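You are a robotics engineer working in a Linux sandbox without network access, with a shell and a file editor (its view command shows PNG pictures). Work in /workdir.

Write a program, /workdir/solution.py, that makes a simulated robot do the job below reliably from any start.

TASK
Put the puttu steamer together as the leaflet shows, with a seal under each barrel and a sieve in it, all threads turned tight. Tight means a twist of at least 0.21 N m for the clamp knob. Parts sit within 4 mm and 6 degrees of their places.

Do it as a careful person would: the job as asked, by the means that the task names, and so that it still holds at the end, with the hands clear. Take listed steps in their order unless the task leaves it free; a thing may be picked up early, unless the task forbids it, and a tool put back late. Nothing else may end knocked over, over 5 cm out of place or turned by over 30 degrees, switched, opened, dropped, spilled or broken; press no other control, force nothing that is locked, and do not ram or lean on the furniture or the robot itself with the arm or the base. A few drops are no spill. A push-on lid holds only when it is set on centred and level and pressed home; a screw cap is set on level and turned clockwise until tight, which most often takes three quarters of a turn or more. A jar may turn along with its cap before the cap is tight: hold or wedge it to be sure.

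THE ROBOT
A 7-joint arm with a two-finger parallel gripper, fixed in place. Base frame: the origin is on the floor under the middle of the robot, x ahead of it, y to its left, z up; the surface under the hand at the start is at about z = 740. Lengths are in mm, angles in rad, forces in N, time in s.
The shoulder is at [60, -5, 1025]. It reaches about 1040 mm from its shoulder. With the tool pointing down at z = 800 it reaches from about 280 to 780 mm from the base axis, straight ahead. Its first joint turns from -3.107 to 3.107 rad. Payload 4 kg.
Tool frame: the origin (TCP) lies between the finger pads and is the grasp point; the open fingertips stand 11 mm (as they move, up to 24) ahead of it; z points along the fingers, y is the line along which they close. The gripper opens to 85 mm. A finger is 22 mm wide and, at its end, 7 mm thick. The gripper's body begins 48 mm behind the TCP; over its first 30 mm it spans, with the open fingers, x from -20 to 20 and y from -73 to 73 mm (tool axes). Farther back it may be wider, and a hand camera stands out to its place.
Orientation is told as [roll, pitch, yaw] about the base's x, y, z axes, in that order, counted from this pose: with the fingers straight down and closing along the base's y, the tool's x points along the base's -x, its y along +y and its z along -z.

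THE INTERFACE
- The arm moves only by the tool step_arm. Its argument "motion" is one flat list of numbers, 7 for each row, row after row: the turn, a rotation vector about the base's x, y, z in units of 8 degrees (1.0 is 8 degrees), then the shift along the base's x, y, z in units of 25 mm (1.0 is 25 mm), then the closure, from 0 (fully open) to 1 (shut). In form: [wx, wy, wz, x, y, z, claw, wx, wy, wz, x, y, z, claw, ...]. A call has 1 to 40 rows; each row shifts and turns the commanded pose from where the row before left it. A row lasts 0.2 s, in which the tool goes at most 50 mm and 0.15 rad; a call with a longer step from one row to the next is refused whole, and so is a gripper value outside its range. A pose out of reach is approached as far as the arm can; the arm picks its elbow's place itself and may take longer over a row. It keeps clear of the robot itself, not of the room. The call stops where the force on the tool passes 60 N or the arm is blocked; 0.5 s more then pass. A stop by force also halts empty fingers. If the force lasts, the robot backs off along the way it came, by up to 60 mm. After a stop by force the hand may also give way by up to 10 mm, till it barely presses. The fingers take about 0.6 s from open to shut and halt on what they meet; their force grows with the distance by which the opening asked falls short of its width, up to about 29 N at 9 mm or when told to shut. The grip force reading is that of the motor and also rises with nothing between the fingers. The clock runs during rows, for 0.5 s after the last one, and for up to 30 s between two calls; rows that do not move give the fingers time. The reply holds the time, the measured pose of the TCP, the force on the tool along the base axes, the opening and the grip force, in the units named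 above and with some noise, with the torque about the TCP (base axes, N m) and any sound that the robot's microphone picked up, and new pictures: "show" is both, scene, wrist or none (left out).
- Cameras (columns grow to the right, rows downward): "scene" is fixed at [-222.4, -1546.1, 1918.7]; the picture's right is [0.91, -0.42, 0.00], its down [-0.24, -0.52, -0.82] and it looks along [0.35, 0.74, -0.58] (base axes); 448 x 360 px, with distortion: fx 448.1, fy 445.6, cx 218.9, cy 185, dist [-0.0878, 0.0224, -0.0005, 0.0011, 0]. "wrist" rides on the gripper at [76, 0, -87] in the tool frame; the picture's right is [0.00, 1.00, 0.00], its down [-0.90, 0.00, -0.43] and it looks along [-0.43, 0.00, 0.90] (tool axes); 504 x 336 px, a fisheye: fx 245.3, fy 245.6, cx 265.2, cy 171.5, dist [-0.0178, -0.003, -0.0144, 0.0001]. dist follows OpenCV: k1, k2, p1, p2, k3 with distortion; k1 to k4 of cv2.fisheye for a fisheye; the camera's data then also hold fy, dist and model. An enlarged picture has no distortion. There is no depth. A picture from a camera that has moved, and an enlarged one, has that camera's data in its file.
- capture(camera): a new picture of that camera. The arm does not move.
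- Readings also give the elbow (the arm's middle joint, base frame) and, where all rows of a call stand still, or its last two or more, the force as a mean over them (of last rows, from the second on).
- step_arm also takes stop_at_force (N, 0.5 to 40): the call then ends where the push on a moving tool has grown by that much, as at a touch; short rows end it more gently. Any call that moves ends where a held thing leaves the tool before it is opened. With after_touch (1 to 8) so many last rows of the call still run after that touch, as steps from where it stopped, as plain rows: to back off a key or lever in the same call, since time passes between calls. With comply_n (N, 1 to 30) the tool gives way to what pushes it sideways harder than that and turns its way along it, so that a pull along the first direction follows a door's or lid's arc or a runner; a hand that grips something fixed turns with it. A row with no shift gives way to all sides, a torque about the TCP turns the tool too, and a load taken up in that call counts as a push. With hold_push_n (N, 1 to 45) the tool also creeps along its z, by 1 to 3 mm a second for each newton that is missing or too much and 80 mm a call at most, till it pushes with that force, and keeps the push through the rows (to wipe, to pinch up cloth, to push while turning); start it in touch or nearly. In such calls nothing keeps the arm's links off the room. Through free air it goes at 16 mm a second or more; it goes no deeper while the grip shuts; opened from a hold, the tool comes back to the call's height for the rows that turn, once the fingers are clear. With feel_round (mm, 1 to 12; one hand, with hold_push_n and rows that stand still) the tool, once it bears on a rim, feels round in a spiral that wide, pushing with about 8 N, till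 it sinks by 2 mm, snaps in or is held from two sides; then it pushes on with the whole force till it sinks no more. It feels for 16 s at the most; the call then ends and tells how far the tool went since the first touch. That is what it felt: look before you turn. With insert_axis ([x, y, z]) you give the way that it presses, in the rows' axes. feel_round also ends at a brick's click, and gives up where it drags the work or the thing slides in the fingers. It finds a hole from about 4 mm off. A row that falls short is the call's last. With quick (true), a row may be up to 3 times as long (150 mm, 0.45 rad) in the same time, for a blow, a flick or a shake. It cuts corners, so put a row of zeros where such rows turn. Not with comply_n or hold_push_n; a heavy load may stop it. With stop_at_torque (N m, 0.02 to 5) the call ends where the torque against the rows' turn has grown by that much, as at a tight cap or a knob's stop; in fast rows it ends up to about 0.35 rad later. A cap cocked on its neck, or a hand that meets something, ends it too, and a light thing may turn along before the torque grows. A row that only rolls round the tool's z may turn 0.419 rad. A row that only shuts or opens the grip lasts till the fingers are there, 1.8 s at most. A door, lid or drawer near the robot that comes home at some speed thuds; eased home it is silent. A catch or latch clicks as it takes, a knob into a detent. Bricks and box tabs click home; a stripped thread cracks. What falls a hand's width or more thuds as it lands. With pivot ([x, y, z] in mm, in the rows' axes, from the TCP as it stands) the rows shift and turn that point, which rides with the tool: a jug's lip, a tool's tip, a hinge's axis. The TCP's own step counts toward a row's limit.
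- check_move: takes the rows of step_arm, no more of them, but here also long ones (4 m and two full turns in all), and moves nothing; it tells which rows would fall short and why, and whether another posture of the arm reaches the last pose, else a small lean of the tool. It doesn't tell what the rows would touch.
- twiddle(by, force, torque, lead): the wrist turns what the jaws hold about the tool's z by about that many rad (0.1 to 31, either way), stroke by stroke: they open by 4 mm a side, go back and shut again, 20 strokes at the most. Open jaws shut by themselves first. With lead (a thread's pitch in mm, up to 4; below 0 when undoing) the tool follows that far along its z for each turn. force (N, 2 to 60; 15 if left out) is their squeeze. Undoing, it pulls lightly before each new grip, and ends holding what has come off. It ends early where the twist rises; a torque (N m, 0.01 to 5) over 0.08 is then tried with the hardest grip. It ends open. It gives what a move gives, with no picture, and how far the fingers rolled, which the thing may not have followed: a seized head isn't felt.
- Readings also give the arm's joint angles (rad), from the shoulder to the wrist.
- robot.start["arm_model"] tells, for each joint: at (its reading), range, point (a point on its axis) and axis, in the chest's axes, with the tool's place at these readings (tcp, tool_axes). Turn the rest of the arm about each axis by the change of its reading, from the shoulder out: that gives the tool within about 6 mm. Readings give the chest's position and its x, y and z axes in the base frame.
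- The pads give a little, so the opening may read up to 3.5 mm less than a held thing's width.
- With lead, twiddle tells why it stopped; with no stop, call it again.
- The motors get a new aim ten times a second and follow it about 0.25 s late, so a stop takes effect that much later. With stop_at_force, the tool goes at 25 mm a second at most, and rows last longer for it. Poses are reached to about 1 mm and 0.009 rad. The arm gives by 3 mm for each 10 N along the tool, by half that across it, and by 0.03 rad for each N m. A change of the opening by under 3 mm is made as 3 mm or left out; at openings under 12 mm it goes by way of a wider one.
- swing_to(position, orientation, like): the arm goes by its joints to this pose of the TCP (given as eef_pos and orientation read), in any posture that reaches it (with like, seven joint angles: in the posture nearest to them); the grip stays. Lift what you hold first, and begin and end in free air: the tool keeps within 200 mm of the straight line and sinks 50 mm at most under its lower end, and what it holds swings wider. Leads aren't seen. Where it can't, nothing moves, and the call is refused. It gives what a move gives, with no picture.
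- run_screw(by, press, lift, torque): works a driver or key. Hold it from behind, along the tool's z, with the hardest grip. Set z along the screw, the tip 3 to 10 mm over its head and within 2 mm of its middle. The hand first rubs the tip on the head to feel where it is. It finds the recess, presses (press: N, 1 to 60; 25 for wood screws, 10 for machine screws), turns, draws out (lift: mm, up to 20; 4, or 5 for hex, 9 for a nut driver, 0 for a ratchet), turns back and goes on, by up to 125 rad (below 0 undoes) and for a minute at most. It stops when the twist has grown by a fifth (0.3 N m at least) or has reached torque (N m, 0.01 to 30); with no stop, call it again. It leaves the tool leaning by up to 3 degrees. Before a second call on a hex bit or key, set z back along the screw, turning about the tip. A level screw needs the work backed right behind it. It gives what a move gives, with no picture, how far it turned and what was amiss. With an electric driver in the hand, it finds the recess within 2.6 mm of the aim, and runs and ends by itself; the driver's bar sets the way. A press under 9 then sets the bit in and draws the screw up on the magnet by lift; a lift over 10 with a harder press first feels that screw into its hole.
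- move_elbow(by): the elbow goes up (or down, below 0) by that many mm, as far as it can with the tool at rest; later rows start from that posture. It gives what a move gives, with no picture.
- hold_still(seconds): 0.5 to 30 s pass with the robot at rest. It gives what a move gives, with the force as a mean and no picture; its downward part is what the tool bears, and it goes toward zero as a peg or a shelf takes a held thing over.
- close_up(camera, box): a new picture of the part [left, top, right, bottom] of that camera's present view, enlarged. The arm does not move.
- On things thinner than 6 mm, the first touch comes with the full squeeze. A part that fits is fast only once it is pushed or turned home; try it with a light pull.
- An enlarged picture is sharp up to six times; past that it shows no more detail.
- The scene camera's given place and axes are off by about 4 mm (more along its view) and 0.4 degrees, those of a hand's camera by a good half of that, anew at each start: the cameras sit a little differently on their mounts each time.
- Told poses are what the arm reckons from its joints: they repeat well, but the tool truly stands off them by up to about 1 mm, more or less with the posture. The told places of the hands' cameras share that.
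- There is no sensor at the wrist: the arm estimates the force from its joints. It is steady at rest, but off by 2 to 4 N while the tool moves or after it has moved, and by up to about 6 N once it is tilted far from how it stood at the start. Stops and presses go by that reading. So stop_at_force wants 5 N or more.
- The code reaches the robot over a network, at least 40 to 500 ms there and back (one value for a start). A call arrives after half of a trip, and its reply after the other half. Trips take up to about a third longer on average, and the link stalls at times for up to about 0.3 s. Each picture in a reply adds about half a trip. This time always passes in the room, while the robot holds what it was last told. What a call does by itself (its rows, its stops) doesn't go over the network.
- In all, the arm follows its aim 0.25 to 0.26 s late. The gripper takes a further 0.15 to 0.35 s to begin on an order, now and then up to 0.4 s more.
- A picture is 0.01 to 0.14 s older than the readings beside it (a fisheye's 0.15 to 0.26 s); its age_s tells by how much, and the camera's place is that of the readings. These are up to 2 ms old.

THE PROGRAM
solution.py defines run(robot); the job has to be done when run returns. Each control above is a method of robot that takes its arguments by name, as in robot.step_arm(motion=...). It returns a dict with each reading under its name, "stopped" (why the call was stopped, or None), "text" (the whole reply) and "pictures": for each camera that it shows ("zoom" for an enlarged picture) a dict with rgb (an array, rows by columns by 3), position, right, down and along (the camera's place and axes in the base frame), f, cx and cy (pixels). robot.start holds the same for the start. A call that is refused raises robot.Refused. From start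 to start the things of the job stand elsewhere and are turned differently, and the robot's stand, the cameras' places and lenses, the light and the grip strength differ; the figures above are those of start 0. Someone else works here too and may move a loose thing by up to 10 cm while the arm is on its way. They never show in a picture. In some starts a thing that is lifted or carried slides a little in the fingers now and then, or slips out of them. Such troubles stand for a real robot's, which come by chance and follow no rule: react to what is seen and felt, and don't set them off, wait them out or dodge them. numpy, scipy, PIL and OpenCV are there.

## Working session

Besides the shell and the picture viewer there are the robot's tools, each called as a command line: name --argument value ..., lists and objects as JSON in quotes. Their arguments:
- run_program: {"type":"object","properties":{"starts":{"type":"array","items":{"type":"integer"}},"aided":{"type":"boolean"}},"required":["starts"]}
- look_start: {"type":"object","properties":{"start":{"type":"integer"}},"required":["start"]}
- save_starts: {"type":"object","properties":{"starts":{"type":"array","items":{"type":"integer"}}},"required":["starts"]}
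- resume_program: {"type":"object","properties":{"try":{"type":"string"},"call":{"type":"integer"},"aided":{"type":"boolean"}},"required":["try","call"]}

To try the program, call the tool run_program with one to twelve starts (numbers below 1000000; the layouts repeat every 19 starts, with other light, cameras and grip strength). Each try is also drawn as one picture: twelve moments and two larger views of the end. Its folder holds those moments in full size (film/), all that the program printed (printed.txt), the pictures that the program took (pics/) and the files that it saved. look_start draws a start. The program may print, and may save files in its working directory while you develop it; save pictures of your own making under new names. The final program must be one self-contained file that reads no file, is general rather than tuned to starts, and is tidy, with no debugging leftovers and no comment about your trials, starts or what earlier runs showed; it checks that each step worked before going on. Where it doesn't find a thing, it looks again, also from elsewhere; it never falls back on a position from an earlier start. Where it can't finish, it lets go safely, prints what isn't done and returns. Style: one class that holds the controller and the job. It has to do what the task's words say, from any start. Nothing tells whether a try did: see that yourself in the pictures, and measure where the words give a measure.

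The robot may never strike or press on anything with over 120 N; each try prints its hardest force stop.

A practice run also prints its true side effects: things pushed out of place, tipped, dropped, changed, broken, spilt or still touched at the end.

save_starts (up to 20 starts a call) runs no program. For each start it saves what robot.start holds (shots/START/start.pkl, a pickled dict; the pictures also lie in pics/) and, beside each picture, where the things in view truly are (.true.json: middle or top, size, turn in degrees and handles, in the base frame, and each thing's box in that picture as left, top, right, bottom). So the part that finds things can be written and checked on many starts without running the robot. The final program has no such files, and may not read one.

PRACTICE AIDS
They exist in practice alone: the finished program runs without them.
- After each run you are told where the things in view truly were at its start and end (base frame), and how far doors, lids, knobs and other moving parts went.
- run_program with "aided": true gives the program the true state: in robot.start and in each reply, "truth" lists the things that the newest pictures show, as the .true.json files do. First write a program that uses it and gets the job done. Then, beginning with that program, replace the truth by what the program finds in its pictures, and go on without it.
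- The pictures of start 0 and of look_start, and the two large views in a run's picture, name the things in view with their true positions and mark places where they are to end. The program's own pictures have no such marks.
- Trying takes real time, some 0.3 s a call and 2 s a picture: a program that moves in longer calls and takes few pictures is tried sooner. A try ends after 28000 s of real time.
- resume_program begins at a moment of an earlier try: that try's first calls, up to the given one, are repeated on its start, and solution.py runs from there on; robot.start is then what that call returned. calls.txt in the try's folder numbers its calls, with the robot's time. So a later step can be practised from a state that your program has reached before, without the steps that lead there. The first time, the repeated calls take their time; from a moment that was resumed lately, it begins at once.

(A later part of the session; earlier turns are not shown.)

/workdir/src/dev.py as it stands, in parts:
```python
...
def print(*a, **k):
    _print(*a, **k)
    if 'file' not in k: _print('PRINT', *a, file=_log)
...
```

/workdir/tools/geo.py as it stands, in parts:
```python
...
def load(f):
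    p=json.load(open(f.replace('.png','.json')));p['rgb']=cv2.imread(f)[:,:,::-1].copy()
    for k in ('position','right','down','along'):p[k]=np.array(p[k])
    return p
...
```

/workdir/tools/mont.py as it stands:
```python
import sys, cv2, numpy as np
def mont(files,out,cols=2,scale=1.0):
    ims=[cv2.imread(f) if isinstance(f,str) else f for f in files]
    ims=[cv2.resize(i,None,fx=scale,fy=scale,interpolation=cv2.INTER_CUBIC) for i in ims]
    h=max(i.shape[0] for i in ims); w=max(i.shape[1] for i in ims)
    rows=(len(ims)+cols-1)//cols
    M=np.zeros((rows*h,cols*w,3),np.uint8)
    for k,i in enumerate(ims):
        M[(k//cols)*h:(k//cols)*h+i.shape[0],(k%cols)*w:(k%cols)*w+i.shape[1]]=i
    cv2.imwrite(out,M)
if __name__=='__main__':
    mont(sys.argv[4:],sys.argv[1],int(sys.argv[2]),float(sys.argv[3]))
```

```bash
cd /workdir; for k in 0 1 3 5 6 7 8 9 11 12 13; do echo "=== $k"; grep -E "^(HELD|NEWPLACE|PRINT|ELBOW|GASKET|SEAL)" runs/027_start$k/log.txt | grep -v -E "File|\^\^|self\." | cut -c1-130 | awk '{k=$1" "$3; if(k==last && $1=="HELD"){n++; l=$0} else {if(n>0) print "   ..." n " more, last: " l; n=0; print}; last=k}' | head -60; done 2>&1 | head -230
```

```text
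=== 0
HELD #51 gasket [-6.63  1.55  0.09] tilt 0
   ...1 more, last: HELD #52 gasket [-6.53  0.36  0.38] tilt 0
GASKET [-0.06 -0.06 -0.36]
HELD #195 knob [-1.76  0.81  2.3 ] tilt 0
   ...2 more, last: HELD #197 knob [-1.94  0.5   2.6 ] tilt 0
ELBOW #309 t699.4 [103.2, -88.1, 1434.1] [333.6, -119.7, 911.9] [-1.044, 0.246, -0.742, 2.149, 0.227, 0.82, 1.309] None
ELBOW #377 t791.6 [248.0, -130.0, 1377.8] [505.1, -218.9, 911.8] [-0.583, 0.578, -0.195, 1.531, 0.122, 1.047, 2.051] None
ELBOW #450 t890.4 [248.0, -39.1, 1398.9] [505.2, -20.6, 911.6] [-0.178, 0.476, -0.192, 1.71, 0.115, 0.967, 1.552] None
HELD #537 seal [1.22 0.55 2.68] tilt 0
   ...4 more, last: HELD #543 seal [-2.09 -2.82  0.81] tilt 3
SEAL 20.25999999999999
PRINT the seal does not sit right
PRINT the seal left the fingers; looking again
SEAL -0.2400000000000091
PRINT no seal is to be seen; looking again
PRINT no seal is to be seen; looking again
PRINT no seal is to be seen; looking again
PRINT st recent call last):
=== 1
HELD #39 gasket [-3.82  0.08 -0.18] tilt 0
   ...2 more, last: HELD #45 gasket [-1.22  2.25  0.12] tilt 0
GASKET [0.44 0.34 0.54]
ELBOW #294 t593.8 [190.0, -95.9, 1412.9] [437.7, -120.9, 912.1] [-0.602, 0.4, -0.386, 1.866, 0.182, 0.913, 1.679] None
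ELBOW #362 t668.5 [314.0, -162.2, 1318.1] [608.0, -220.4, 912.5] [-0.55, 0.805, -0.351, 1.124, 0.264, 1.255, 1.984] None
ELBOW #429 t743.6 [323.2, -72.2, 1345.1] [608.8, -22.7, 912.6] [-0.246, 0.71, -0.377, 1.316, 0.269, 1.161, 2.065] None
SEAL 0.36000000000001364
SEAL 0.2599999999999909
SEAL 0.2599999999999909
HELD #571 barrel [-2.48 -0.7  -0.21] tilt 0
PRINT the lid does not sit right
PRINT the lid does not sit right
=== 3
NEWPLACE #38 boiler gasket [ 174. -599.  744.] 0
HELD #39 gasket [-9.42  0.09 -0.06] tilt 0
   ...1 more, last: HELD #40 gasket [-8.29 -0.33 -0.13] tilt 0
GASKET [ 0.74 -0.06  0.44]
ELBOW #385 t688.0 [166.9, -274.0, 1325.0] [342.9, -513.1, 912.6] [-1.18, 0.778, -0.227, 1.147, 0.168, 1.236, 1.946] None
ELBOW #453 t761.7 [225.0, -234.2, 1334.0] [481.8, -375.2, 912.3] [-0.937, 0.752, -0.4, 1.243, 0.283, 1.203, 1.96] None
SEAL 0.4600000000000364
SEAL 0.6599999999999682
SEAL 0.36000000000001364
PRINT the lid does not sit right
PRINT the lid does not sit right
=== 5
ELBOW #30 t59.9 [286.9, 58.2, 1374.0] [521.5, 189.9, 901.0] [0.272, 0.593, -0.182, 1.538, 0.115, 1.019, 0.86] None
GASKET [1.04 1.04 0.94]
PRINT the deck did not go in: foot at 108.6
PRINT the deck did not go in: foot at 108.7
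PRINT the deck did not go in: foot at 108.6
PRINT the deck does not go into its place; looking again
ELBOW #347 t699.1 [151.1, -75.1, 1429.1] [384.3, -120.2, 912.4] [-0.642, 0.29, -0.349, 2.023, 0.129, 0.848, 0.82] None
ELBOW #472 t840.4 [284.9, -69.8, 1373.1] [555.8, -21.9, 912.0] [-0.278, 0.6, -0.367, 1.524, 0.225, 1.063, 1.969] None
SEAL 0.4600000000000364
SEAL 0.5600000000000591
SEAL 0.6599999999999682
NEWPLACE #621 puttu barrel [509. 104. 809.] 0
PRINT the barrel left the fingers; looking again
NEWPLACE #678 puttu barrel [739. 441. 766.] 90
PRINT the barrel left the fingers; looking again
PRINT no barrel is to be seen; looking again
PRINT no barrel is to be seen; looking again
PRINT st recent call last):
=== 6
PRINT the gasket is not where it was; looking again
NEWPLACE #58 boiler gasket [  79. -822.  745.] 0
HELD #59 gasket [8.19 0.19 2.74] tilt 0
   ...3 more, last: HELD #64 gasket [-0.62  2.64  0.15] tilt 1
GASKET [0.64 0.44 0.54]
ELBOW #316 t619.1 [59.9, -142.9, 1421.0] [222.7, -324.6, 912.3] [-1.529, 0.354, -0.536, 1.967, 0.223, 0.88, 1.428] None
ELBOW #441 t744.9 [184.9, -215.1, 1363.9] [412.4, -377.9, 911.8] [-1.023, 0.637, -0.333, 1.447, 0.215, 1.096, 1.984] None
SEAL 0.2599999999999909
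SEAL 0.4600000000000364
NEWPLACE #562 nozzle seal [ 420. -284.  747.] 177
PRINT the seal left the fingers; looking again
HELD #586 seal [-0.07 -0.43 -0.1 ] tilt 180
   ...4 more, last: HELD #592 seal [-0.93 -0.03 -0.37] tilt 180
SEAL 0.5600000000000591
HELD #607 barrel [-2.65 -0.04 -0.1 ] tilt 0
   ...2 more, last: HELD #610 barrel [-2.59 -0.26  0.3 ] tilt 0
PRINT the barrel is not where it was; looking again
=== 7
ELBOW #30 t58.6 [246.1, 36.2, 1401.1] [476.5, 133.2, 901.1] [0.22, 0.468, -0.124, 1.758, 0.072, 0.92, 0.89] None
GASKET [0.84 0.64 0.74]
ELBOW #296 t625.2 [108.0, -104.0, 1430.1] [334.6, -169.3, 911.9] [-1.084, 0.284, -0.641, 2.082, 0.225, 0.841, 1.613] None
ELBOW #423 t777.7 [247.9, -43.1, 1399.0] [506.0, -71.2, 912.3] [-0.195, 0.476, -0.049, 1.693, 0.026, 0.974, 2.129] None
SEAL 0.5600000000000591
SEAL 24.56000000000006
PRINT the seal does not sit right
SEAL 0.5600000000000591
HELD #565 barrel [-3.49  0.72  0.17] tilt 1
   ...1 more, last: HELD #566 barrel [-3.03  0.19  0.39] tilt 1
PRINT the barrel does not sit right
HELD #681 lid [ 0.42 -0.18 -0.09] tilt 3
PRINT the lid did not go in: foot at 230.3
HELD #682 lid [ 0.33  0.68 -0.14] tilt 3
=== 8
HELD #51 gasket [ 2.79 -0.04 -0.37] tilt 0
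   ...1 more, last: HELD #52 gasket [3.09 0.24 0.3 ] tilt 0
GASKET [ 0.54 -0.26  0.44]
PRINT no knob is to be seen; looking again
PRINT no knob is to be seen; looking again
PRINT no knob is to be seen; looking again
PRINT st recent call last):
=== 9
ELBOW #30 t63.1 [276.0, 10.9, 1386.0] [494.5, 155.3, 901.6] [0.08, 0.545, -0.393, 1.669, 0.243, 0.976, 0.738] None
HELD #41 gasket [ 2.77 -0.68 -0.97] tilt 0
   ...1 more, last: HELD #42 gasket [ 2.76 -0.51 -0.71] tilt 0
GASKET [-0.56  0.44  0.64]
PRINT the deck did not go in: foot at 109.4
PRINT the deck did not go in: foot at 109.5
PRINT the deck did not go in: foot at 109.2
PRINT the deck does not go into its place; looking again
NEWPLACE #82 nozzle deck [476. 155. 775.] 0
PRINT the deck did not go in: foot at 106.7
PRINT the deck did not go in: foot at 106.6
PRINT the deck did not go in: foot at 107.0
PRINT the deck does not go into its place; looking again
ELBOW #152 t328.9 [263.0, 12.9, 1393.0] [490.8, 154.3, 920.3] [0.093, 0.51, -0.374, 1.653, 0.213, 1.021, 0.216] None
ELBOW #385 t850.4 [106.8, -82.2, 1435.0] [335.4, -123.0, 912.3] [-0.976, 0.234, -0.644, 2.142, 0.185, 0.819, 1.354] None
ELBOW #512 t1014.2 [248.0, -36.0, 1399.0] [506.6, -27.1, 912.2] [-0.161, 0.475, -0.136, 1.703, 0.068, 0.97, 1.993] None
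HELD #602 seal [0.06 1.32 4.8 ] tilt 9
   ...3 more, last: HELD #607 seal [-2.08 -0.85  1.45] tilt 3
SEAL 20.56000000000006
PRINT the seal does not sit right
SEAL 0.36000000000001364
SEAL 0.36000000000001364
HELD #656 barrel [-4.17 -0.45  0.09] tilt 0
   ...9 more, last: HELD #691 barrel [-3.32 -0.99  0.09] tilt 0
NEWPLACE #733 barrel sieve [ 427. -568.  758.] 95
PRINT the sieve left the fingers; looking again
PRINT no sieve is to be seen; looking again
PRINT no sieve is to be seen; looking again
PRINT st recent call last):
=== 11
HELD #39 gasket [ 5.55  0.41 -0.72] tilt 0
   ...1 more, last: HELD #40 gasket [ 5.67  0.88 -0.53] tilt 1
GASKET [0.44 0.34 0.54]
ELBOW #294 t640.4 [109.1, -51.1, 1439.9] [335.9, -68.9, 912.2] [-0.717, 0.178, -0.531, 2.189, 0.124, 0.803, 1.723] None
ELBOW #420 t796.6 [257.1, -51.9, 1393.2] [508.3, 30.1, 912.2] [-0.227, 0.511, -0.429, 1.695, 0.248, 0.988, 1.929] None
SEAL 0.36000000000001364
SEAL 0.06000000000005912
SEAL 0.5600000000000591
=== 12
ELBOW #32 t70.5 [347.0, -173.9, 1278.1] [649.0, -237.1, 901.8] [-0.527, 0.93, -0.372, 0.906, 0.3, 1.347, 2.004] None
HELD #41 gasket [-2.09  1.27 -0.56] tilt 0
   ...2 more, last: HELD #46 gasket [-1.96  1.57 -0.61] tilt 0
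GASKET [0.54 0.84 0.94]
ELBOW #299 t604.8 [103.0, -162.0, 1411.1] [294.4, -323.0, 911.9] [-1.274, 0.415, -0.442, 1.854, 0.215, 0.922, 1.347] None
ELBOW #424 t734.2 [264.0, -188.1, 1340.8] [485.1, -376.5, 912.5] [-0.724, 0.719, 0.009, 1.239, -0.009, 1.183, 2.166] None
NEWPLACE #495 vent weight [ 394. -191.  756.] 0
PRINT the fingers missed the weight; looking again
SEAL 0.4600000000000364
SEAL 0.6599999999999682
SEAL 0.6599999999999682
HELD #593 barrel [-2.46  0.24  0.4 ] tilt 0
=== 13
HELD #39 gasket [-6.18  0.04 -0.32] tilt 0
   ...2 more, last: HELD #45 gasket [-0.34  2.16  1.49] tilt 0
GASKET [0.54 0.44 0.54]
NEWPLACE #59 nozzle deck [495. 197. 755.] 0
PRINT the deck is not where it was; looking again
ELBOW #317 t658.0 [99.0, -110.2, 1429.0] [336.4, -119.7, 912.3] [-1.159, 0.293, -0.904, 2.138, 0.309, 0.841, 1.215] None
ELBOW #383 t737.0 [240.9, -149.0, 1373.9] [507.1, -218.7, 912.2] [-0.663, 0.595, -0.332, 1.522, 0.209, 1.059, 2.178] None
ELBOW #451 t819.3 [249.2, -43.0, 1398.1] [508.3, -20.6, 912.5] [-0.197, 0.482, -0.213, 1.7, 0.117, 0.97, 2.051] None
HELD #558 seal [-0.9  -0.44  2.72] tilt 0
   ...4 more, last: HELD #564 seal [-2.94  3.2  -0.04] tilt 3
SEAL 17.960000000000036
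PRINT the seal does not sit right
SEAL 0.6599999999999682
SEAL 0.7599999999999909
HELD #613 barrel [-3.1   0.35  0.27] tilt 0
   ...1 more, last: HELD #616 barrel [-3.61  1.03 -2.64] tilt 1
PRINT the barrel did not go in: foot at 111.0
HELD #617 barrel [-3.36  1.75 -2.64] tilt 1
   ...11 more, last: HELD #655 barrel [-2.98  1.25 -0.3 ] tilt 1
PRINT the barrel does not sit right
NEWPLACE #668 barrel sieve [ 410. -436.  760.] 93
PRINT the sieve left the fingers; looking again
PRINT no sieve is to be seen; looking again
PRINT no sieve is to be seen; looking again
PRINT no sieve is to be seen; looking again
```

```bash
cd /workdir; show(){ awk -v a=$2 -v b=$3 '{ if (match($0,/#[0-9]+/)) n=substr($0,RSTART+1,RLENGTH-1)+0; if(n>=a && n<=b) print }' runs/027_start$1/log.txt | cut -c1-260; }; declare -f show > tools/show.sh; echo == 5; show 5 612 622; show 5 670 679; echo == 9; show 9 726 734; echo == 13; show 13 662 669; echo == 6; show 6 556 563; echo == 0; show 0 529 562
```

```text
== 5
  #612 t1058.6 rows3  p[476.3, -49.4, 893.7] F[-1.2, -1.0, -1.0] T-0.06 w47.6 j7 0.288 e1395 ['mean force: [-1.26, -1.08, -1.12]']
  #613 t1059.8 rows3  p[471.7, -73.2, 893.6] F[-1.6, 2.8, 1.5] T-0.14 w47.6 j7 0.297 e1395 ['mean force: [-1.4, 1.95, 1.13]']
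  #614 t1063.5 rows15 {'stop_at_force': 14} p[472.7, -73.5, 858.3] F[-1.7, -0.2, 12.8] T0.07 w48.4 j7 0.337 e1383 
SEAL 0.6599999999999682
INSTALL #614 t1063.5 ('seal',)
PLAN_GRASP #614 t1063.5 ('barrel', 521, array([3.14, 0.  ]), 0)
  #615 t1068.2 rows20  p[404.0, 391.2, 928.2] F[0.6, -0.1, 1.3] T-0.09 w70.4 j7 0.155 e1369 ['mean force: [0.68, -0.23, 1.35]']
FIT 059_pick_barrel #616 share 0.86 at [404.81 389.4  740.  ] d [ 1.06 -1.85  0.  ] [0. 0. 0.] err [ 0.81  0.4  -0.5 ]
  #617 t1069.7 rows3  p[405.3, 389.6, 907.2] F[1.5, 0.7, 1.4] T0.19 w70.4 j7 0.166 e1364 ['mean force: [1.2, 0.81, 1.3]']
  #618 t1072.2 rows9 {'stop_at_force': 9} p[404.9, 389.7, 867.7] F[-0.4, 0.7, 2.2] T0.07 w70.4 j7 0.175 e1351 
  #619 t1074.0 rows1  p[404.9, 389.6, 867.7] F[-0.1, 0.8, 2.1] T0.11 w51.2 j7 0.176 e1352 ['mean force: [-0.21, 0.73, 2.16]']
  #620 t1075.6 rows5  p[404.8, 390.1, 879.5] F[-0.2, -0.7, -0.9] T-0.15 w51.2 j7 0.169 e1356 ['mean force: [0.01, -0.66, -0.96]']
PLAN_PLACING #620 t1075.6 [3.14 0.  ]
NEWPLACE #621 puttu barrel [509. 104. 809.] 0
  #621 t1079.3 rows25  p[506.5, 48.0, 1017.9] F[0.8, 2.7, -1.6] T-0.06 w40.4 j7 0.209 e1414 ['heard: thud', 'stopped in row 16: the held thing left the tool; the commanded pose is now the measured one']
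PRINT the barrel left the fingers; looking again
  #622 t1080.3 rows2  p[506.4, 48.0, 1017.9] F[0.5, 1.6, 0.0] T-0.11 w0.0 j7 0.209 e1414 ['mean force: [0.5, 1.72, 0.0]']
  #670 t1171.4 rows5  p[552.6, -121.0, 1035.7] F[-1.0, -0.9, 0.1] T-0.19 w58.8 j7 0.192 e1391 ['mean force: [-0.74, -0.73, 0.28]']
FIT 068_sits_barrel #671 share 0.79 at [ 552.78 -120.67  837.17] d [0.74 0.33 0.57] [0. 0. 0.] err [ 0.78 -0.67  0.67]
INSTALL #671 t1171.4 ('barrel',)
PLAN_GRASP #671 t1171.4 ('barrel', 728, array([3.14, 0.3 ]), 0)
  #672 t1177.2 rows22  p[682.9, 369.8, 935.2] F[0.3, -1.5, 1.0] T0.12 w70.0 j7 0.096 e1292 ['mean force: [0.47, -1.07, 0.97]']
FIT 069_pick_barrel #673 share 0.96 at [686.18 368.9  740.  ] d [-0.07 -2.35  0.  ] [0. 0. 0.] err [ 0.18 -0.1  -0.5 ]
  #674 t1178.8 rows3  p[682.5, 367.4, 909.7] F[-0.7, -0.4, 2.4] T0.0 w70.0 j7 0.105 e1288 ['mean force: [-0.86, -0.49, 1.33]']
  #675 t1181.3 rows9 {'stop_at_force': 9} p[682.8, 367.0, 869.6] F[2.2, 0.6, 1.9] T0.04 w70.0 j7 0.113 e1276 
  #676 t1183.2 rows1  p[682.9, 367.0, 870.0] F[1.7, 1.1, 2.3] T0.03 w51.6 j7 0.113 e1276 ['mean force: [1.94, 1.1, 2.22]']
  #677 t1184.9 rows5  p[682.5, 367.1, 881.8] F[1.5, -1.1, -2.6] T-0.05 w51.6 j7 0.11 e1280 ['mean force: [1.88, -1.16, -2.37]']
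PLAN_PLACING #677 t1184.9 [3.14 0.3 ]
NEWPLACE #678 puttu barrel [739. 441. 766.] 90
  #678 t1186.3 rows25  p[683.2, 367.0, 993.7] F[0.8, 2.1, 0.6] T0.01 w9.6 j7 0.077 e1301 ['stopped in row 4: the held thing left the tool; the commanded pose is now the measured one']
PRINT the barrel left the fingers; looking again
  #679 t1187.4 rows2  p[683.0, 367.4, 993.6] F[0.3, 2.2, 1.6] T-0.16 w0.0 j7 0.079 e1301 ['mean force: [0.22, 2.18, 1.61]']
== 9
FIT 083_sits_sieve #726 share 0.57 at [ 499.83 -127.43  855.34] d [-0.87  0.19 -3.16] [0. 0. 0.] err [-0.17 -1.43 -3.66]
INSTALL #726 t1420.9 ('sieve',)
PLAN_GRASP #726 t1420.9 ('sieve', 830, array([3.14, 0.6 ]), 0)
  #727 t1427.7 rows25  p[576.2, -637.9, 907.4] F[-0.3, 0.0, 0.3] T-0.16 w31.6 j7 0.346 e1248 ['mean force: [-0.71, 0.52, -0.09]']
FIT 084_pick_sieve #728 share 0.93 at [ 581.66 -646.65  740.  ] d [ 0.41 -0.4   0.  ] [0. 0. 0.] err [-0.34 -0.65  0.  ]
  #729 t1429.6 rows3  p[575.9, -639.4, 881.4] F[-1.2, 0.8, 0.2] T-0.1 w31.6 j7 0.368 e1239 ['mean force: [-0.67, 0.43, -0.19]']
  #730 t1431.8 rows6 {'stop_at_force': 9} p[576.3, -639.2, 856.1] F[-0.5, 0.0, 0.4] T-0.11 w31.6 j7 0.389 e1229 
  #731 t1433.2 rows1  p[576.1, -639.3, 857.4] F[-0.3, 0.2, 0.4] T-0.14 w12.8 j7 0.389 e1230 ['mean force: [-0.35, 0.15, 0.32]']
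  #732 t1435.0 rows5  p[575.7, -638.5, 868.7] F[-0.3, 0.5, -1.0] T-0.2 w12.8 j7 0.379 e1235 ['mean force: [-0.37, 0.44, -0.89]']
PLAN_PLACING #732 t1435.0 [3.14 0.6 ]
NEWPLACE #733 barrel sieve [ 427. -568.  758.] 95
  #733 t1438.5 rows32  p[476.9, -515.6, 1102.9] F[-0.5, 0.1, 0.0] T-0.06 w0.0 j7 0.325 e1397 ['heard: thud', 'stopped in row 13: the held thing left the tool; the commanded pose is now the measured one']
PRINT the sieve left the fingers; looking again
  #734 t1439.8 rows2  p[477.0, -515.8, 1103.1] F[-0.4, -0.4, -0.2] T-0.06 w0.0 j7 0.321 e1396 ['mean force: [-0.36, -0.33, -0.22]']
== 13
  #662 t1180.5 rows19  p[306.2, -414.1, 906.1] F[0.3, 0.3, 0.0] T0.0 w31.6 j7 0.147 e1383 ['mean force: [0.22, -0.03, -0.37]']
FIT 071_pick_sieve #663 share 0.96 at [ 305.11 -413.59  740.  ] d [-1.14  0.16  0.  ] [0. 0. 0.] err [0.11 0.41 0.  ]
  #664 t1182.0 rows3  p[305.2, -413.8, 880.1] F[-0.5, 0.2, 1.7] T0.02 w31.6 j7 0.145 e1376 ['mean force: [-0.42, 0.31, 1.15]']
  #665 t1183.9 rows6 {'stop_at_force': 9} p[305.2, -413.8, 855.0] F[0.5, -0.9, 2.9] T0.29 w31.6 j7 0.155 e1367 
  #666 t1185.4 rows1  p[305.3, -413.8, 855.2] F[0.6, -0.8, 3.0] T0.29 w12.7 j7 0.155 e1367 ['mean force: [0.54, -0.89, 2.87]']
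  #667 t1187.1 rows5  p[304.7, -413.1, 867.6] F[-0.2, 0.2, -2.5] T-0.14 w12.7 j7 0.15 e1372 ['mean force: [-0.21, 0.12, -2.32]']
PLAN_PLACING #667 t1187.1 [3.14 0.  ]
NEWPLACE #668 barrel sieve [ 410. -436.  760.] 93
  #668 t1188.5 rows21  p[304.9, -413.3, 1005.1] F[0.5, -0.5, -0.5] T-0.06 w0.0 j7 0.108 e1405 ['stopped in row 4: the held thing left the tool; the commanded pose is now the measured one']
PRINT the sieve left the fingers; looking again
  #669 t1189.5 rows2  p[305.0, -413.3, 1005.3] F[-0.3, 0.1, -0.9] T-0.17 w0.0 j7 0.108 e1405 ['mean force: [-0.22, 0.07, -0.63]']
== 6
  #556 t920.8 rows26  p[605.7, 14.0, 806.4] F[0.0, 1.7, 0.0] T-0.03 w18.8 j7 -0.284 e1315 ['mean force: [0.07, 1.83, -0.46]']
FIT 053_pick_seal #557 share 0.81 at [593.49  -8.7  740.  ] d [-2.76  0.05  0.  ] [0. 0. 0.] err [0.49 0.3  0.5 ]
  #558 t922.1 rows3  p[603.6, 14.0, 784.5] F[-0.4, 0.6, -0.1] T0.13 w18.8 j7 -0.278 e1306 ['mean force: [-0.31, 0.74, -0.54]']
  #559 t923.7 rows5 {'stop_at_force': 9} p[603.0, 13.8, 766.9] F[0.0, 1.6, 1.2] T0.21 w18.8 j7 -0.272 e1297 
  #560 t924.8 rows1  p[603.0, 13.8, 767.1] F[0.0, 1.6, 1.1] T0.18 w8.0 j7 -0.272 e1297 ['mean force: [-0.01, 1.59, 1.12]']
  #561 t926.4 rows5  p[603.5, 13.9, 779.1] F[-1.0, 2.5, -0.5] T-0.15 w8.0 j7 -0.278 e1303 ['mean force: [-0.94, 2.36, -0.4]']
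PLAN_PLACING #561 t926.4 [3.14 0.  ]
NEWPLACE #562 nozzle seal [ 420. -284.  747.] 177
  #562 t930.1 rows24  p[427.3, -270.5, 917.1] F[-0.2, 1.1, -0.3] T0.02 w0.0 j7 0.009 e1396 ['heard: thud', 'stopped in row 16: the held thing left the tool; the commanded pose is now the measured one']
PRINT the seal left the fingers; looking again
  #563 t931.0 rows2  p[427.3, -270.5, 917.3] F[0.3, 1.4, -0.5] T0.01 w0.0 j7 0.009 e1396 ['mean force: [0.22, 1.28, -0.42]']
== 0
  #529 t1026.2 rows1  p[447.3, -118.4, 874.3] F[0.0, -1.5, 1.5] T-0.1 w30.8 j7 0.19 e1403 ['mean force: [0.09, -1.4, 1.46]']
  #530 t1028.1 rows5  p[447.8, -119.1, 936.9] F[-0.1, -0.6, 0.4] T0.03 w30.8 j7 0.143 e1419 ['mean force: [0.0, -0.47, 0.8]']
FIT 044_sits_weight #531 share 0.93 at [ 447.36 -118.72  835.21] d [-0.62 -0.02 -0.79] [0. 0. 0.] err [-0.64  0.28 -0.79]
INSTALL #531 t1028.1 ('weight',)
PLAN_GRASP #531 t1028.1 ('seal', 194, array([4.05, 0.  ]), 1)
  #532 t1033.6 rows17  p[275.5, -3.7, 811.6] F[-0.2, -2.2, 1.7] T0.05 w18.8 j7 1.196 e1419 ['mean force: [0.27, -2.1, 0.84]']
FIT 045_pick_seal #533 share 0.86 at [253.49  10.2  740.  ] d [-0.26 -1.05  0.  ] [0. 0. 0.] err [-0.51  0.2   0.5 ]
  #534 t1035.6 rows3  p[275.4, -5.2, 786.0] F[0.6, -0.8, 0.9] T-0.1 w18.8 j7 1.215 e1403 ['mean force: [0.92, -1.13, 0.31]']
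  #535 t1037.5 rows5 {'stop_at_force': 9} p[275.8, -4.8, 768.3] F[0.3, -0.7, 1.9] T0.02 w18.8 j7 1.223 e1389 
  #536 t1039.0 rows1  p[275.8, -4.8, 768.4] F[0.4, -0.8, 2.3] T-0.01 w8.4 j7 1.223 e1389 ['mean force: [0.32, -0.89, 2.26]']
  #537 t1040.8 rows5  p[275.6, -5.0, 780.1] F[0.5, -1.4, 1.1] T0.08 w8.4 j7 1.215 e1398 ['mean force: [0.41, -1.28, 1.13]']
HELD #537 seal [1.22 0.55 2.68] tilt 0
PLAN_PLACING #537 t1040.8 [3.14 0.  ]
  #538 t1045.5 rows19  p[378.6, -172.4, 918.4] F[0.9, -1.7, 0.8] T-0.01 w8.4 j7 0.227 e1427 ['mean force: [0.89, -1.51, 0.83]']
HELD #538 seal [0.9  1.03 2.37] tilt 6
FIT 046_sight_seat_nozzle #539 share 0.84 at [ 420.07 -165.34  740.  ] d [-0.94 -0.73  0.  ] [0. 0. 0.] 
FIT 047_measure_load_seal #540 share 0.39 at [ 390.57 -154.1   889.87] d [ 1.95 -4.4   0.  ] [0. 0. 0.] err [ 1.57 -3.1   2.37]
  #541 t1048.3 rows4  p[408.3, -183.8, 918.5] F[-0.2, -0.8, 1.7] T0.0 w8.4 j7 0.243 e1418 ['mean force: [0.0, -0.63, 1.63]']
HELD #541 seal [-2.61 -2.44  1.65] tilt 5
  #542 t1050.0 rows4  p[408.0, -184.2, 889.5] F[1.0, -1.2, 1.7] T0.21 w8.4 j7 0.271 e1410 ['mean force: [1.15, -1.36, 1.24]']
HELD #542 seal [-2.5  -2.93  1.65] tilt 5
  #543 t1052.6 rows9 {'stop_at_force': 7} p[408.5, -184.9, 879.6] F[1.8, -1.8, 1.6] T0.12 w8.4 j7 0.283 e1408 ['stopped in row 9: the force on the tool changed by as much as was asked; the commanded pose now lies on the ro']
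HELD #543 seal [-2.09 -2.82  0.81] tilt 3
INSERT #543 t1052.6 ('seal', np.float64(111.3), array([ 0.7 , -1.08]))
  #544 t1054.0 rows1  p[408.5, -184.9, 879.6] F[1.8, -1.5, 1.4] T0.12 w16.5 j7 0.283 e1408 ['mean force: [1.77, -1.5, 1.45]']
  #545 t1055.5 rows3  p[408.4, -184.9, 893.6] F[1.2, -1.0, 1.4] T-0.01 w16.5 j7 0.269 e1412 ['mean force: [1.04, -1.05, 1.54]']
  #546 t1057.6 rows3  p[408.3, -184.9, 893.5] F[1.1, -1.2, 1.0] T0.0 w48.4 j7 0.269 e1412 ['mean force: [1.23, -1.07, 1.21]']
  #547 t1059.0 rows3  p[420.6, -165.9, 893.6] F[0.5, -0.9, 1.6] T0.19 w48.4 j7 0.257 e1411 ['mean force: [0.62, -0.37, 1.53]']
  #548 t1061.7 rows15 {'stop_at_force': 14} p[420.2, -166.9, 877.9] F[0.4, -2.0, 1.3] T0.3 w48.4 j7 0.26 e1407 ['stopped in row 9: the force on the tool changed by as much as was asked; the commanded pose now lies on the ro']
SEAL 20.25999999999999
PRINT the seal does not sit right
INSTALL #548 t1061.7 ('seal',)
PLAN_GRASP #548 t1061.7 ('seal', 274, array([3.14, 0.  ]), -1)
  #549 t1066.6 rows20  p[274.9, 171.2, 811.4] F[1.5, -1.7, 1.6] T0.1 w19.3 j7 -0.168 e1414 ['mean force: [1.58, -1.49, 0.69]']
FIT 048_pick_seal #550 share 0.83 at [287.59 150.97 740.  ] d [-1.16 -0.28  0.  ] [0. 0. 0.] err [-0.41 -0.03  0.5 ]
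  #551 t1068.7 rows3  p[273.8, 171.3, 784.5] F[-0.2, 0.1, 1.8] T0.1 w19.3 j7 -0.182 e1398 ['mean force: [0.07, 0.26, 1.3]']
  #552 t1070.6 rows5 {'stop_at_force': 9} p[274.2, 171.0, 766.8] F[1.2, -1.8, 1.1] T0.04 w19.3 j7 -0.187 e1385 
  #553 t1072.0 rows1  p[274.3, 171.1, 766.9] F[1.1, -1.9, 1.1] T0.04 w7.6 j7 -0.187 e1386 ['mean force: [1.34, -1.77, 1.06]']
  #554 t1074.0 rows5  p[274.1, 171.5, 779.1] F[1.2, -0.7, 1.3] T0.03 w7.6 j7 -0.185 e1394 ['mean force: [1.04, -0.76, 1.23]']
PLAN_PLACING #554 t1074.0 [3.14 0.  ]
  #555 t1078.2 rows19  p[474.0, -85.4, 917.4] F[0.9, -0.8, 1.1] T0.11 w0.0 j7 0.073 e1409 ['stopped in row 17: the held thing left the tool; the commanded pose is now the measured one']
PRINT the seal left the fingers; looking again
  #556 t1079.5 rows2  p[474.0, -85.5, 917.4] F[0.7, -0.8, 1.2] T0.1 w0.0 j7 0.073 e1409 ['mean force: [0.78, -0.81, 1.13]']
  #557 t1083.2 rows10  p[383.7, -96.2, 1112.7] F[-0.2, -0.6, 0.9] T0.14 w85.1 j7 -0.089 e1438 ['mean force: [-0.23, -0.67, 1.43]']
  #559 t1086.8 rows11  p[348.6, 162.3, 1115.4] F[0.3, -1.5, 1.3] T0.12 w85.1 j7 0.035 e1441 ['mean force: [0.31, -0.78, 1.25]']
  #561 t1090.5 rows11  p[567.4, 318.5, 1108.7] F[0.4, 0.0, 1.2] T-0.1 w85.1 j7 -0.051 e1415 ['mean force: [0.75, 0.05, 1.59]']
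```

```bash
cd /workdir; . tools/show.sh; echo == 5; show 5 55 74; echo == 9; show 9 56 72; echo == 1; show 1 55 70
```

```text
== 5
  #55 t114.4 rows4  p[588.9, -120.3, 883.5] F[-0.8, -0.4, -1.2] T-0.18 w6.4 j7 -1.08 e1339 ['mean force: [-0.99, -0.44, -0.5]']
  #56 t118.5 rows17  p[455.3, -43.5, 882.6] F[0.6, 0.4, 1.9] T0.04 w6.4 j7 0.592 e1409 ['mean force: [0.4, -0.22, 0.06]']
  #57 t122.2 rows15 {'stop_at_force': 7} p[455.3, -43.4, 848.6] F[-2.2, 0.1, 2.5] T0.0 w6.4 j7 0.583 e1398 ['stopped in row 15: the force on the tool changed by as much as was asked; the commanded pose now lies on the r']
GASKET [1.04 1.04 0.94]
INSTALL #57 t122.2 ('gasket',)
  #58 t125.5 rows13  p[486.6, -116.4, 1000.1] F[-1.5, 1.1, 0.3] T-0.16 w6.4 j7 0.021 e1441 ['mean force: [-1.51, 0.97, 0.23]']
  #59 t127.0 rows1  p[486.6, -116.4, 999.9] F[-1.4, 1.1, 0.4] T-0.2 w85.2 j7 0.021 e1441 ['mean force: [-1.4, 1.06, 0.31]']
FIT 012_measure_boiler_boiler #60 share 0.39 at [ 500.54 -120.02  740.  ] d [0.72 0.16 0.  ] [ 0.    0.   -0.14] 
PLAN_GRASP #60 t127.0 ('deck', 503, array([3.51, 0.  ]), 0)
  #61 t132.3 rows17  p[526.5, 188.3, 831.7] F[-0.6, -1.4, 1.5] T0.04 w25.6 j7 0.241 e1347 ['mean force: [-0.24, -0.92, 1.07]']
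FIT 013_pick_deck #62 share 0.81 at [524.12 187.67 740.  ] d [-2.13 -1.08  0.  ] [ 0.    0.   -0.04] err [-0.41 -0.02  0.  ]
  #63 t134.0 rows3  p[524.4, 187.0, 806.3] F[-2.0, -0.8, -0.5] T0.13 w25.6 j7 0.234 e1337 ['mean force: [-1.83, -0.55, -0.62]']
  #64 t136.4 rows9 {'stop_at_force': 9} p[524.4, 187.6, 769.7] F[-1.8, 0.8, 2.1] T0.04 w25.6 j7 0.223 e1319 
  #65 t137.7 rows1  p[524.4, 187.5, 769.7] F[-2.1, 0.8, 2.3] T0.02 w8.0 j7 0.222 e1319 ['mean force: [-1.91, 0.83, 2.29]']
  #66 t139.3 rows5  p[524.5, 187.4, 781.8] F[-0.7, 1.7, -3.8] T0.03 w8.0 j7 0.227 e1325 ['mean force: [-0.81, 1.71, -3.74]']
PLAN_PLACING #66 t139.3 [2.16 0.  ]
  #67 t144.6 rows23  p[501.0, -120.3, 920.3] F[0.1, 1.1, -5.0] T0.11 w8.0 j7 -0.813 e1397 ['mean force: [0.15, 1.12, -4.66]']
FIT 014_measure_load_deck #68 share 0.20 at [ 499.12 -119.99  890.6 ] d [-1.81  0.27  0.  ] [0.  0.  1.8] err [-3.43  0.98  4.6 ]
  #69 t146.4 rows3  p[502.0, -120.7, 919.8] F[-1.7, -0.1, -5.5] T-0.05 w8.0 j7 -0.84 e1396 ['mean force: [-1.53, 0.0, -5.47]']
  #70 t148.0 rows5  p[502.5, -121.1, 879.5] F[-0.1, 0.7, -1.6] T0.17 w8.0 j7 -0.817 e1384 ['mean force: [0.15, 0.47, -1.77]']
  #71 t149.5 rows16 {'stop_at_force': 7} p[502.6, -121.2, 878.3] F[0.2, 0.7, 0.2] T0.16 w8.0 j7 -0.815 e1383 ['stopped in row 4: the force on the tool changed by as much as was asked; the commanded pose now lies on the ro']
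PRINT the deck did not go in: foot at 108.6
  #72 t151.7 rows8  p[502.5, -120.8, 919.9] F[0.7, -0.1, -3.7] T0.09 w8.0 j7 -0.831 e1396 ['mean force: [0.72, -0.05, -3.6]']
FIT 015_measure_load_deck #73 share 0.20 at [ 500.55 -120.11  890.2 ] d [-0.13  0.09  0.  ] [ 0.  0. -0.] err [-2.64  0.66  4.2 ]
  #74 t153.4 rows3  p[502.5, -120.8, 920.0] F[0.7, 0.0, -3.6] T0.06 w8.0 j7 -0.831 e1396 ['mean force: [0.76, -0.04, -3.58]']
== 9
  #56 t125.2 rows17  p[406.5, -45.0, 883.6] F[0.4, -0.1, 1.6] T0.06 w6.5 j7 0.504 e1420 ['mean force: [0.07, 0.19, 1.88]']
  #57 t128.9 rows15 {'stop_at_force': 7} p[406.4, -45.8, 848.3] F[-0.2, 0.1, 1.6] T0.01 w6.5 j7 0.471 e1409 ['stopped in row 15: the force on the tool changed by as much as was asked; the commanded pose now lies on the r']
GASKET [-0.56  0.44  0.64]
INSTALL #57 t128.9 ('gasket',)
  #58 t132.4 rows13  p[436.9, -117.8, 1000.4] F[-1.8, 1.9, 2.5] T-0.14 w6.5 j7 0.012 e1445 ['mean force: [-1.84, 1.63, 2.61]']
  #59 t134.0 rows1  p[436.9, -117.8, 1000.3] F[-1.8, 1.9, 2.5] T-0.14 w85.2 j7 0.012 e1445 ['mean force: [-1.8, 1.86, 2.58]']
FIT 012_measure_boiler_boiler #60 share 0.47 at [ 450.16 -121.04  740.  ] d [-0.05  0.4   0.  ] [0.   0.   0.08] 
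PLAN_GRASP #60 t134.0 ('deck', 458, array([3.64, 0.  ]), 0)
  #61 t139.5 rows16  p[491.4, 152.7, 832.3] F[1.8, 0.4, 1.3] T-0.06 w24.8 j7 0.204 e1360 ['mean force: [1.96, 0.43, 0.84]']
FIT 013_pick_deck #62 share 0.59 at [490.45 154.55 740.  ] d [-0.8  0.8  0. ] [0.   0.   0.43] err [ 0.85 -0.46  0.  ]
  #63 t141.5 rows3  p[490.9, 153.5, 806.1] F[-0.4, -0.6, 1.7] T0.03 w24.8 j7 0.182 e1349 ['mean force: [-0.3, -0.36, 1.08]']
  #64 t144.2 rows9 {'stop_at_force': 9} p[491.1, 153.8, 770.0] F[1.2, 1.2, 1.6] T-0.01 w24.8 j7 0.155 e1330 
  #65 t145.6 rows1  p[490.9, 153.9, 770.2] F[0.3, 2.1, 2.2] T0.07 w7.9 j7 0.155 e1330 ['mean force: [0.82, 1.6, 1.75]']
  #66 t147.4 rows5  p[491.1, 153.6, 781.7] F[0.0, 1.2, -3.9] T0.01 w7.9 j7 0.164 e1337 ['mean force: [-0.07, 1.28, -3.68]']
PLAN_PLACING #66 t147.4 [2.19 0.  ]
  #67 t152.9 rows23  p[450.4, -121.4, 919.9] F[0.0, 0.0, -3.0] T-0.09 w7.9 j7 -0.881 e1416 ['mean force: [0.14, 0.14, -3.06]']
FIT 014_measure_load_deck #68 share 0.24 at [ 449.34 -121.81  889.7 ] d [-1.08 -0.35  0.  ] [0.   0.   4.09] err [-2.78 -0.55  5.7 ]
  #69 t154.9 rows3  p[452.2, -120.8, 920.4] F[-0.2, 1.2, -1.4] T-0.04 w7.9 j7 -0.948 e1415 ['mean force: [-0.28, 1.05, -1.76]']
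  #70 t156.8 rows5  p[451.5, -120.7, 879.8] F[1.4, 1.4, -3.3] T-0.02 w7.9 j7 -0.948 e1405 ['mean force: [1.57, 1.5, -3.51]']
  #71 t158.3 rows16 {'stop_at_force': 7} p[451.7, -120.9, 879.6] F[0.7, 1.1, -2.6] T-0.03 w7.9 j7 -0.946 e1405 ['stopped in row 3: the force on the tool changed by as much as was asked; the commanded pose now lies on the ro']
PRINT the deck did not go in: foot at 109.4
  #72 t160.7 rows8  p[450.9, -120.6, 920.9] F[-0.6, 0.2, -4.8] T-0.06 w7.9 j7 -0.956 e1416 ['mean force: [-0.55, 0.25, -4.74]']
== 1
  #55 t117.2 rows15 {'stop_at_force': 7} p[506.8, -43.5, 848.2] F[-1.0, 0.9, 2.5] T0.02 w6.8 j7 0.552 e1378 ['stopped in row 15: the force on the tool changed by as much as was asked; the commanded pose now lies on the r']
GASKET [0.44 0.34 0.54]
INSTALL #55 t117.2 ('gasket',)
  #56 t120.4 rows13  p[537.3, -116.9, 999.9] F[0.5, 0.1, -1.1] T-0.05 w6.5 j7 0.045 e1432 ['mean force: [-0.01, 0.33, -0.84]']
  #57 t122.0 rows1  p[537.3, -116.9, 999.8] F[0.4, 0.3, -1.0] T-0.04 w85.2 j7 0.045 e1432 ['mean force: [0.24, 0.26, -1.01]']
FIT 012_measure_boiler_boiler #58 share 0.42 at [ 550.61 -120.34  740.  ] d [ 0.37 -0.31  0.  ] [ 0.    0.   -0.18] 
PLAN_GRASP #58 t122.0 ('deck', 551, array([3.71, 0.  ]), 0)
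  #59 t127.1 rows17  p[589.6, 155.6, 831.3] F[-1.5, 0.5, -1.3] T-0.08 w25.2 j7 0.443 e1320 ['mean force: [-1.39, 0.5, -1.42]']
FIT 013_pick_deck #60 share 0.62 at [590.86 154.55 740.  ] d [ 2.11 -1.7   0.  ] [ 0.    0.   -0.24] err [ 1.26 -0.44  0.  ]
  #61 t128.6 rows3  p[591.3, 154.3, 805.8] F[-1.8, 0.0, -0.4] T0.01 w25.2 j7 0.44 e1308 ['mean force: [-1.68, 0.27, -0.96]']
  #62 t131.0 rows9 {'stop_at_force': 9} p[590.9, 154.2, 770.0] F[-0.9, 1.3, 0.6] T0.03 w25.2 j7 0.433 e1290 
  #63 t132.4 rows1  p[590.9, 154.3, 770.2] F[-1.0, 1.3, 0.3] T0.08 w8.0 j7 0.433 e1291 ['mean force: [-0.98, 1.28, 0.41]']
  #64 t134.0 rows5  p[591.7, 154.7, 781.8] F[-1.5, 0.3, -4.8] T-0.04 w8.0 j7 0.435 e1296 ['mean force: [-1.44, 0.02, -4.83]']
PLAN_PLACING #64 t134.0 [2.14 0.  ]
  #65 t139.7 rows25  p[550.8, -120.6, 920.3] F[-1.3, 2.1, -4.4] T-0.07 w8.0 j7 -0.836 e1375 ['mean force: [-1.44, 2.01, -4.39]']
FIT 014_measure_load_deck #66 share 0.53 at [ 551.29 -121.13  890.1 ] d [ 0.46 -0.26  0.  ] [0.   0.   0.14] err [ 0.07 -1.34  0.1 ]
  #67 t141.2 rows3  p[550.4, -119.8, 919.8] F[-1.7, -0.4, -4.7] T-0.04 w8.0 j7 -0.836 e1376 ['mean force: [-1.56, 0.0, -4.62]']
  #68 t142.7 rows4  p[550.2, -120.1, 879.8] F[-0.4, 0.1, -4.4] T0.1 w8.0 j7 -0.819 e1364 ['mean force: [-0.62, 0.21, -5.03]']
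  #69 t146.5 rows16 {'stop_at_force': 7} p[550.3, -119.8, 854.2] F[-0.7, 1.1, -2.2] T0.01 w8.0 j7 -0.808 e1355 ['stopped in row 16: the force on the tool changed by as much as was asked; the commanded pose now lies on the r']
INSERT #69 t146.5 ('deck', np.float64(84.0), array([0.26, 0.13]))
  #70 t148.2 rows1  p[550.3, -119.8, 854.2] F[-1.0, 1.4, 0.2] T0.04 w15.5 j7 -0.808 e1355 ['mean force: [-1.0, 1.31, -0.28]']
```

```bash
cd /workdir; python3 tools/mont.py v/a.png 3 0.8 runs/027_start5/fits/014*.jpg runs/027_start9/fits/014*.jpg runs/027_start1/fits/014*.jpg runs/027_start5/fits/013*.jpg runs/027_start9/fits/013*.jpg runs/027_start1/fits/013*.jpg; python3 - <<'E'
import pickle,glob,numpy as np
for k in (5,9,1):
    for f in sorted(glob.glob(f'runs/027_start{k}/fits/01[3-6]*deck.pkl')):
        d=pickle.load(open(f,'rb'))
        print(f[-40:],[t for t in d['truth'] if t['name']=='nozzle deck'], d['hand'][0])
E
```

```text
runs/027_start5/fits/013_pick_deck.pkl [{'name': 'nozzle deck', 'centre': [511.0, 189.0, 755.0], 'size': [222.0, 226.0, 30.0], 'yaw': -95.0, 'tilt': 0, 'foot_top_z': [740.0, 770.0]}] [526.5 188.3 831.7]
27_start5/fits/014_measure_load_deck.pkl [{'name': 'nozzle deck', 'centre': [509.0, -109.0, 901.0], 'size': [222.0, 226.0, 30.0], 'yaw': 146.0, 'tilt': 0, 'foot_top_z': [885.0, 916.0]}] [ 501.  -120.3  920.3]
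27_start5/fits/015_measure_load_deck.pkl [{'name': 'nozzle deck', 'centre': [510.0, -109.0, 901.0], 'size': [222.0, 226.0, 30.0], 'yaw': 144.0, 'tilt': 1, 'foot_top_z': [884.0, 917.0]}] [ 502.5 -120.8  919.9]
27_start5/fits/016_measure_load_deck.pkl [{'name': 'nozzle deck', 'centre': [511.0, -109.0, 900.0], 'size': [222.0, 226.0, 30.0], 'yaw': 144.0, 'tilt': 0, 'foot_top_z': [885.0, 916.0]}] [ 502.4 -120.6  920.1]
runs/027_start9/fits/013_pick_deck.pkl [{'name': 'nozzle deck', 'centre': [476.0, 155.0, 755.0], 'size': [222.0, 226.0, 30.0], 'yaw': -90.0, 'tilt': 0, 'foot_top_z': [740.0, 770.0]}] [491.4 152.7 832.3]
27_start9/fits/014_measure_load_deck.pkl [{'name': 'nozzle deck', 'centre': [458.0, -109.0, 899.0], 'size': [222.0, 226.0, 30.0], 'yaw': 149.0, 'tilt': 0, 'foot_top_z': [884.0, 915.0]}] [ 450.4 -121.4  919.9]
27_start9/fits/015_measure_load_deck.pkl [{'name': 'nozzle deck', 'centre': [459.0, -109.0, 900.0], 'size': [222.0, 226.0, 30.0], 'yaw': 145.0, 'tilt': 0, 'foot_top_z': [885.0, 916.0]}] [ 450.9 -120.6  920.9]
27_start9/fits/016_measure_load_deck.pkl [{'name': 'nozzle deck', 'centre': [460.0, -110.0, 900.0], 'size': [222.0, 226.0, 30.0], 'yaw': 144.0, 'tilt': 0, 'foot_top_z': [885.0, 915.0]}] [ 451.8 -120.9  920.1]
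runs/027_start1/fits/013_pick_deck.pkl [{'name': 'nozzle deck', 'centre': [576.0, 155.0, 755.0], 'size': [222.0, 226.0, 30.0], 'yaw': -90.0, 'tilt': 0, 'foot_top_z': [740.0, 770.0]}] [589.6 155.6 831.3]
27_start1/fits/014_measure_load_deck.pkl [{'name': 'nozzle deck', 'centre': [558.0, -108.0, 905.0], 'size': [222.0, 226.0, 30.0], 'yaw': 150.0, 'tilt': 0, 'foot_top_z': [889.0, 921.0]}] [ 550.8 -120.6  920.3]
027_start1/fits/015_locate_deck_deck.pkl [{'name': 'nozzle deck', 'centre': [557.0, -107.0, 839.0], 'size': [222.0, 226.0, 30.0], 'yaw': 150.0, 'tilt': 0, 'foot_top_z': [824.0, 854.0]}] [ 536.9 -116.9 1004.8]
```

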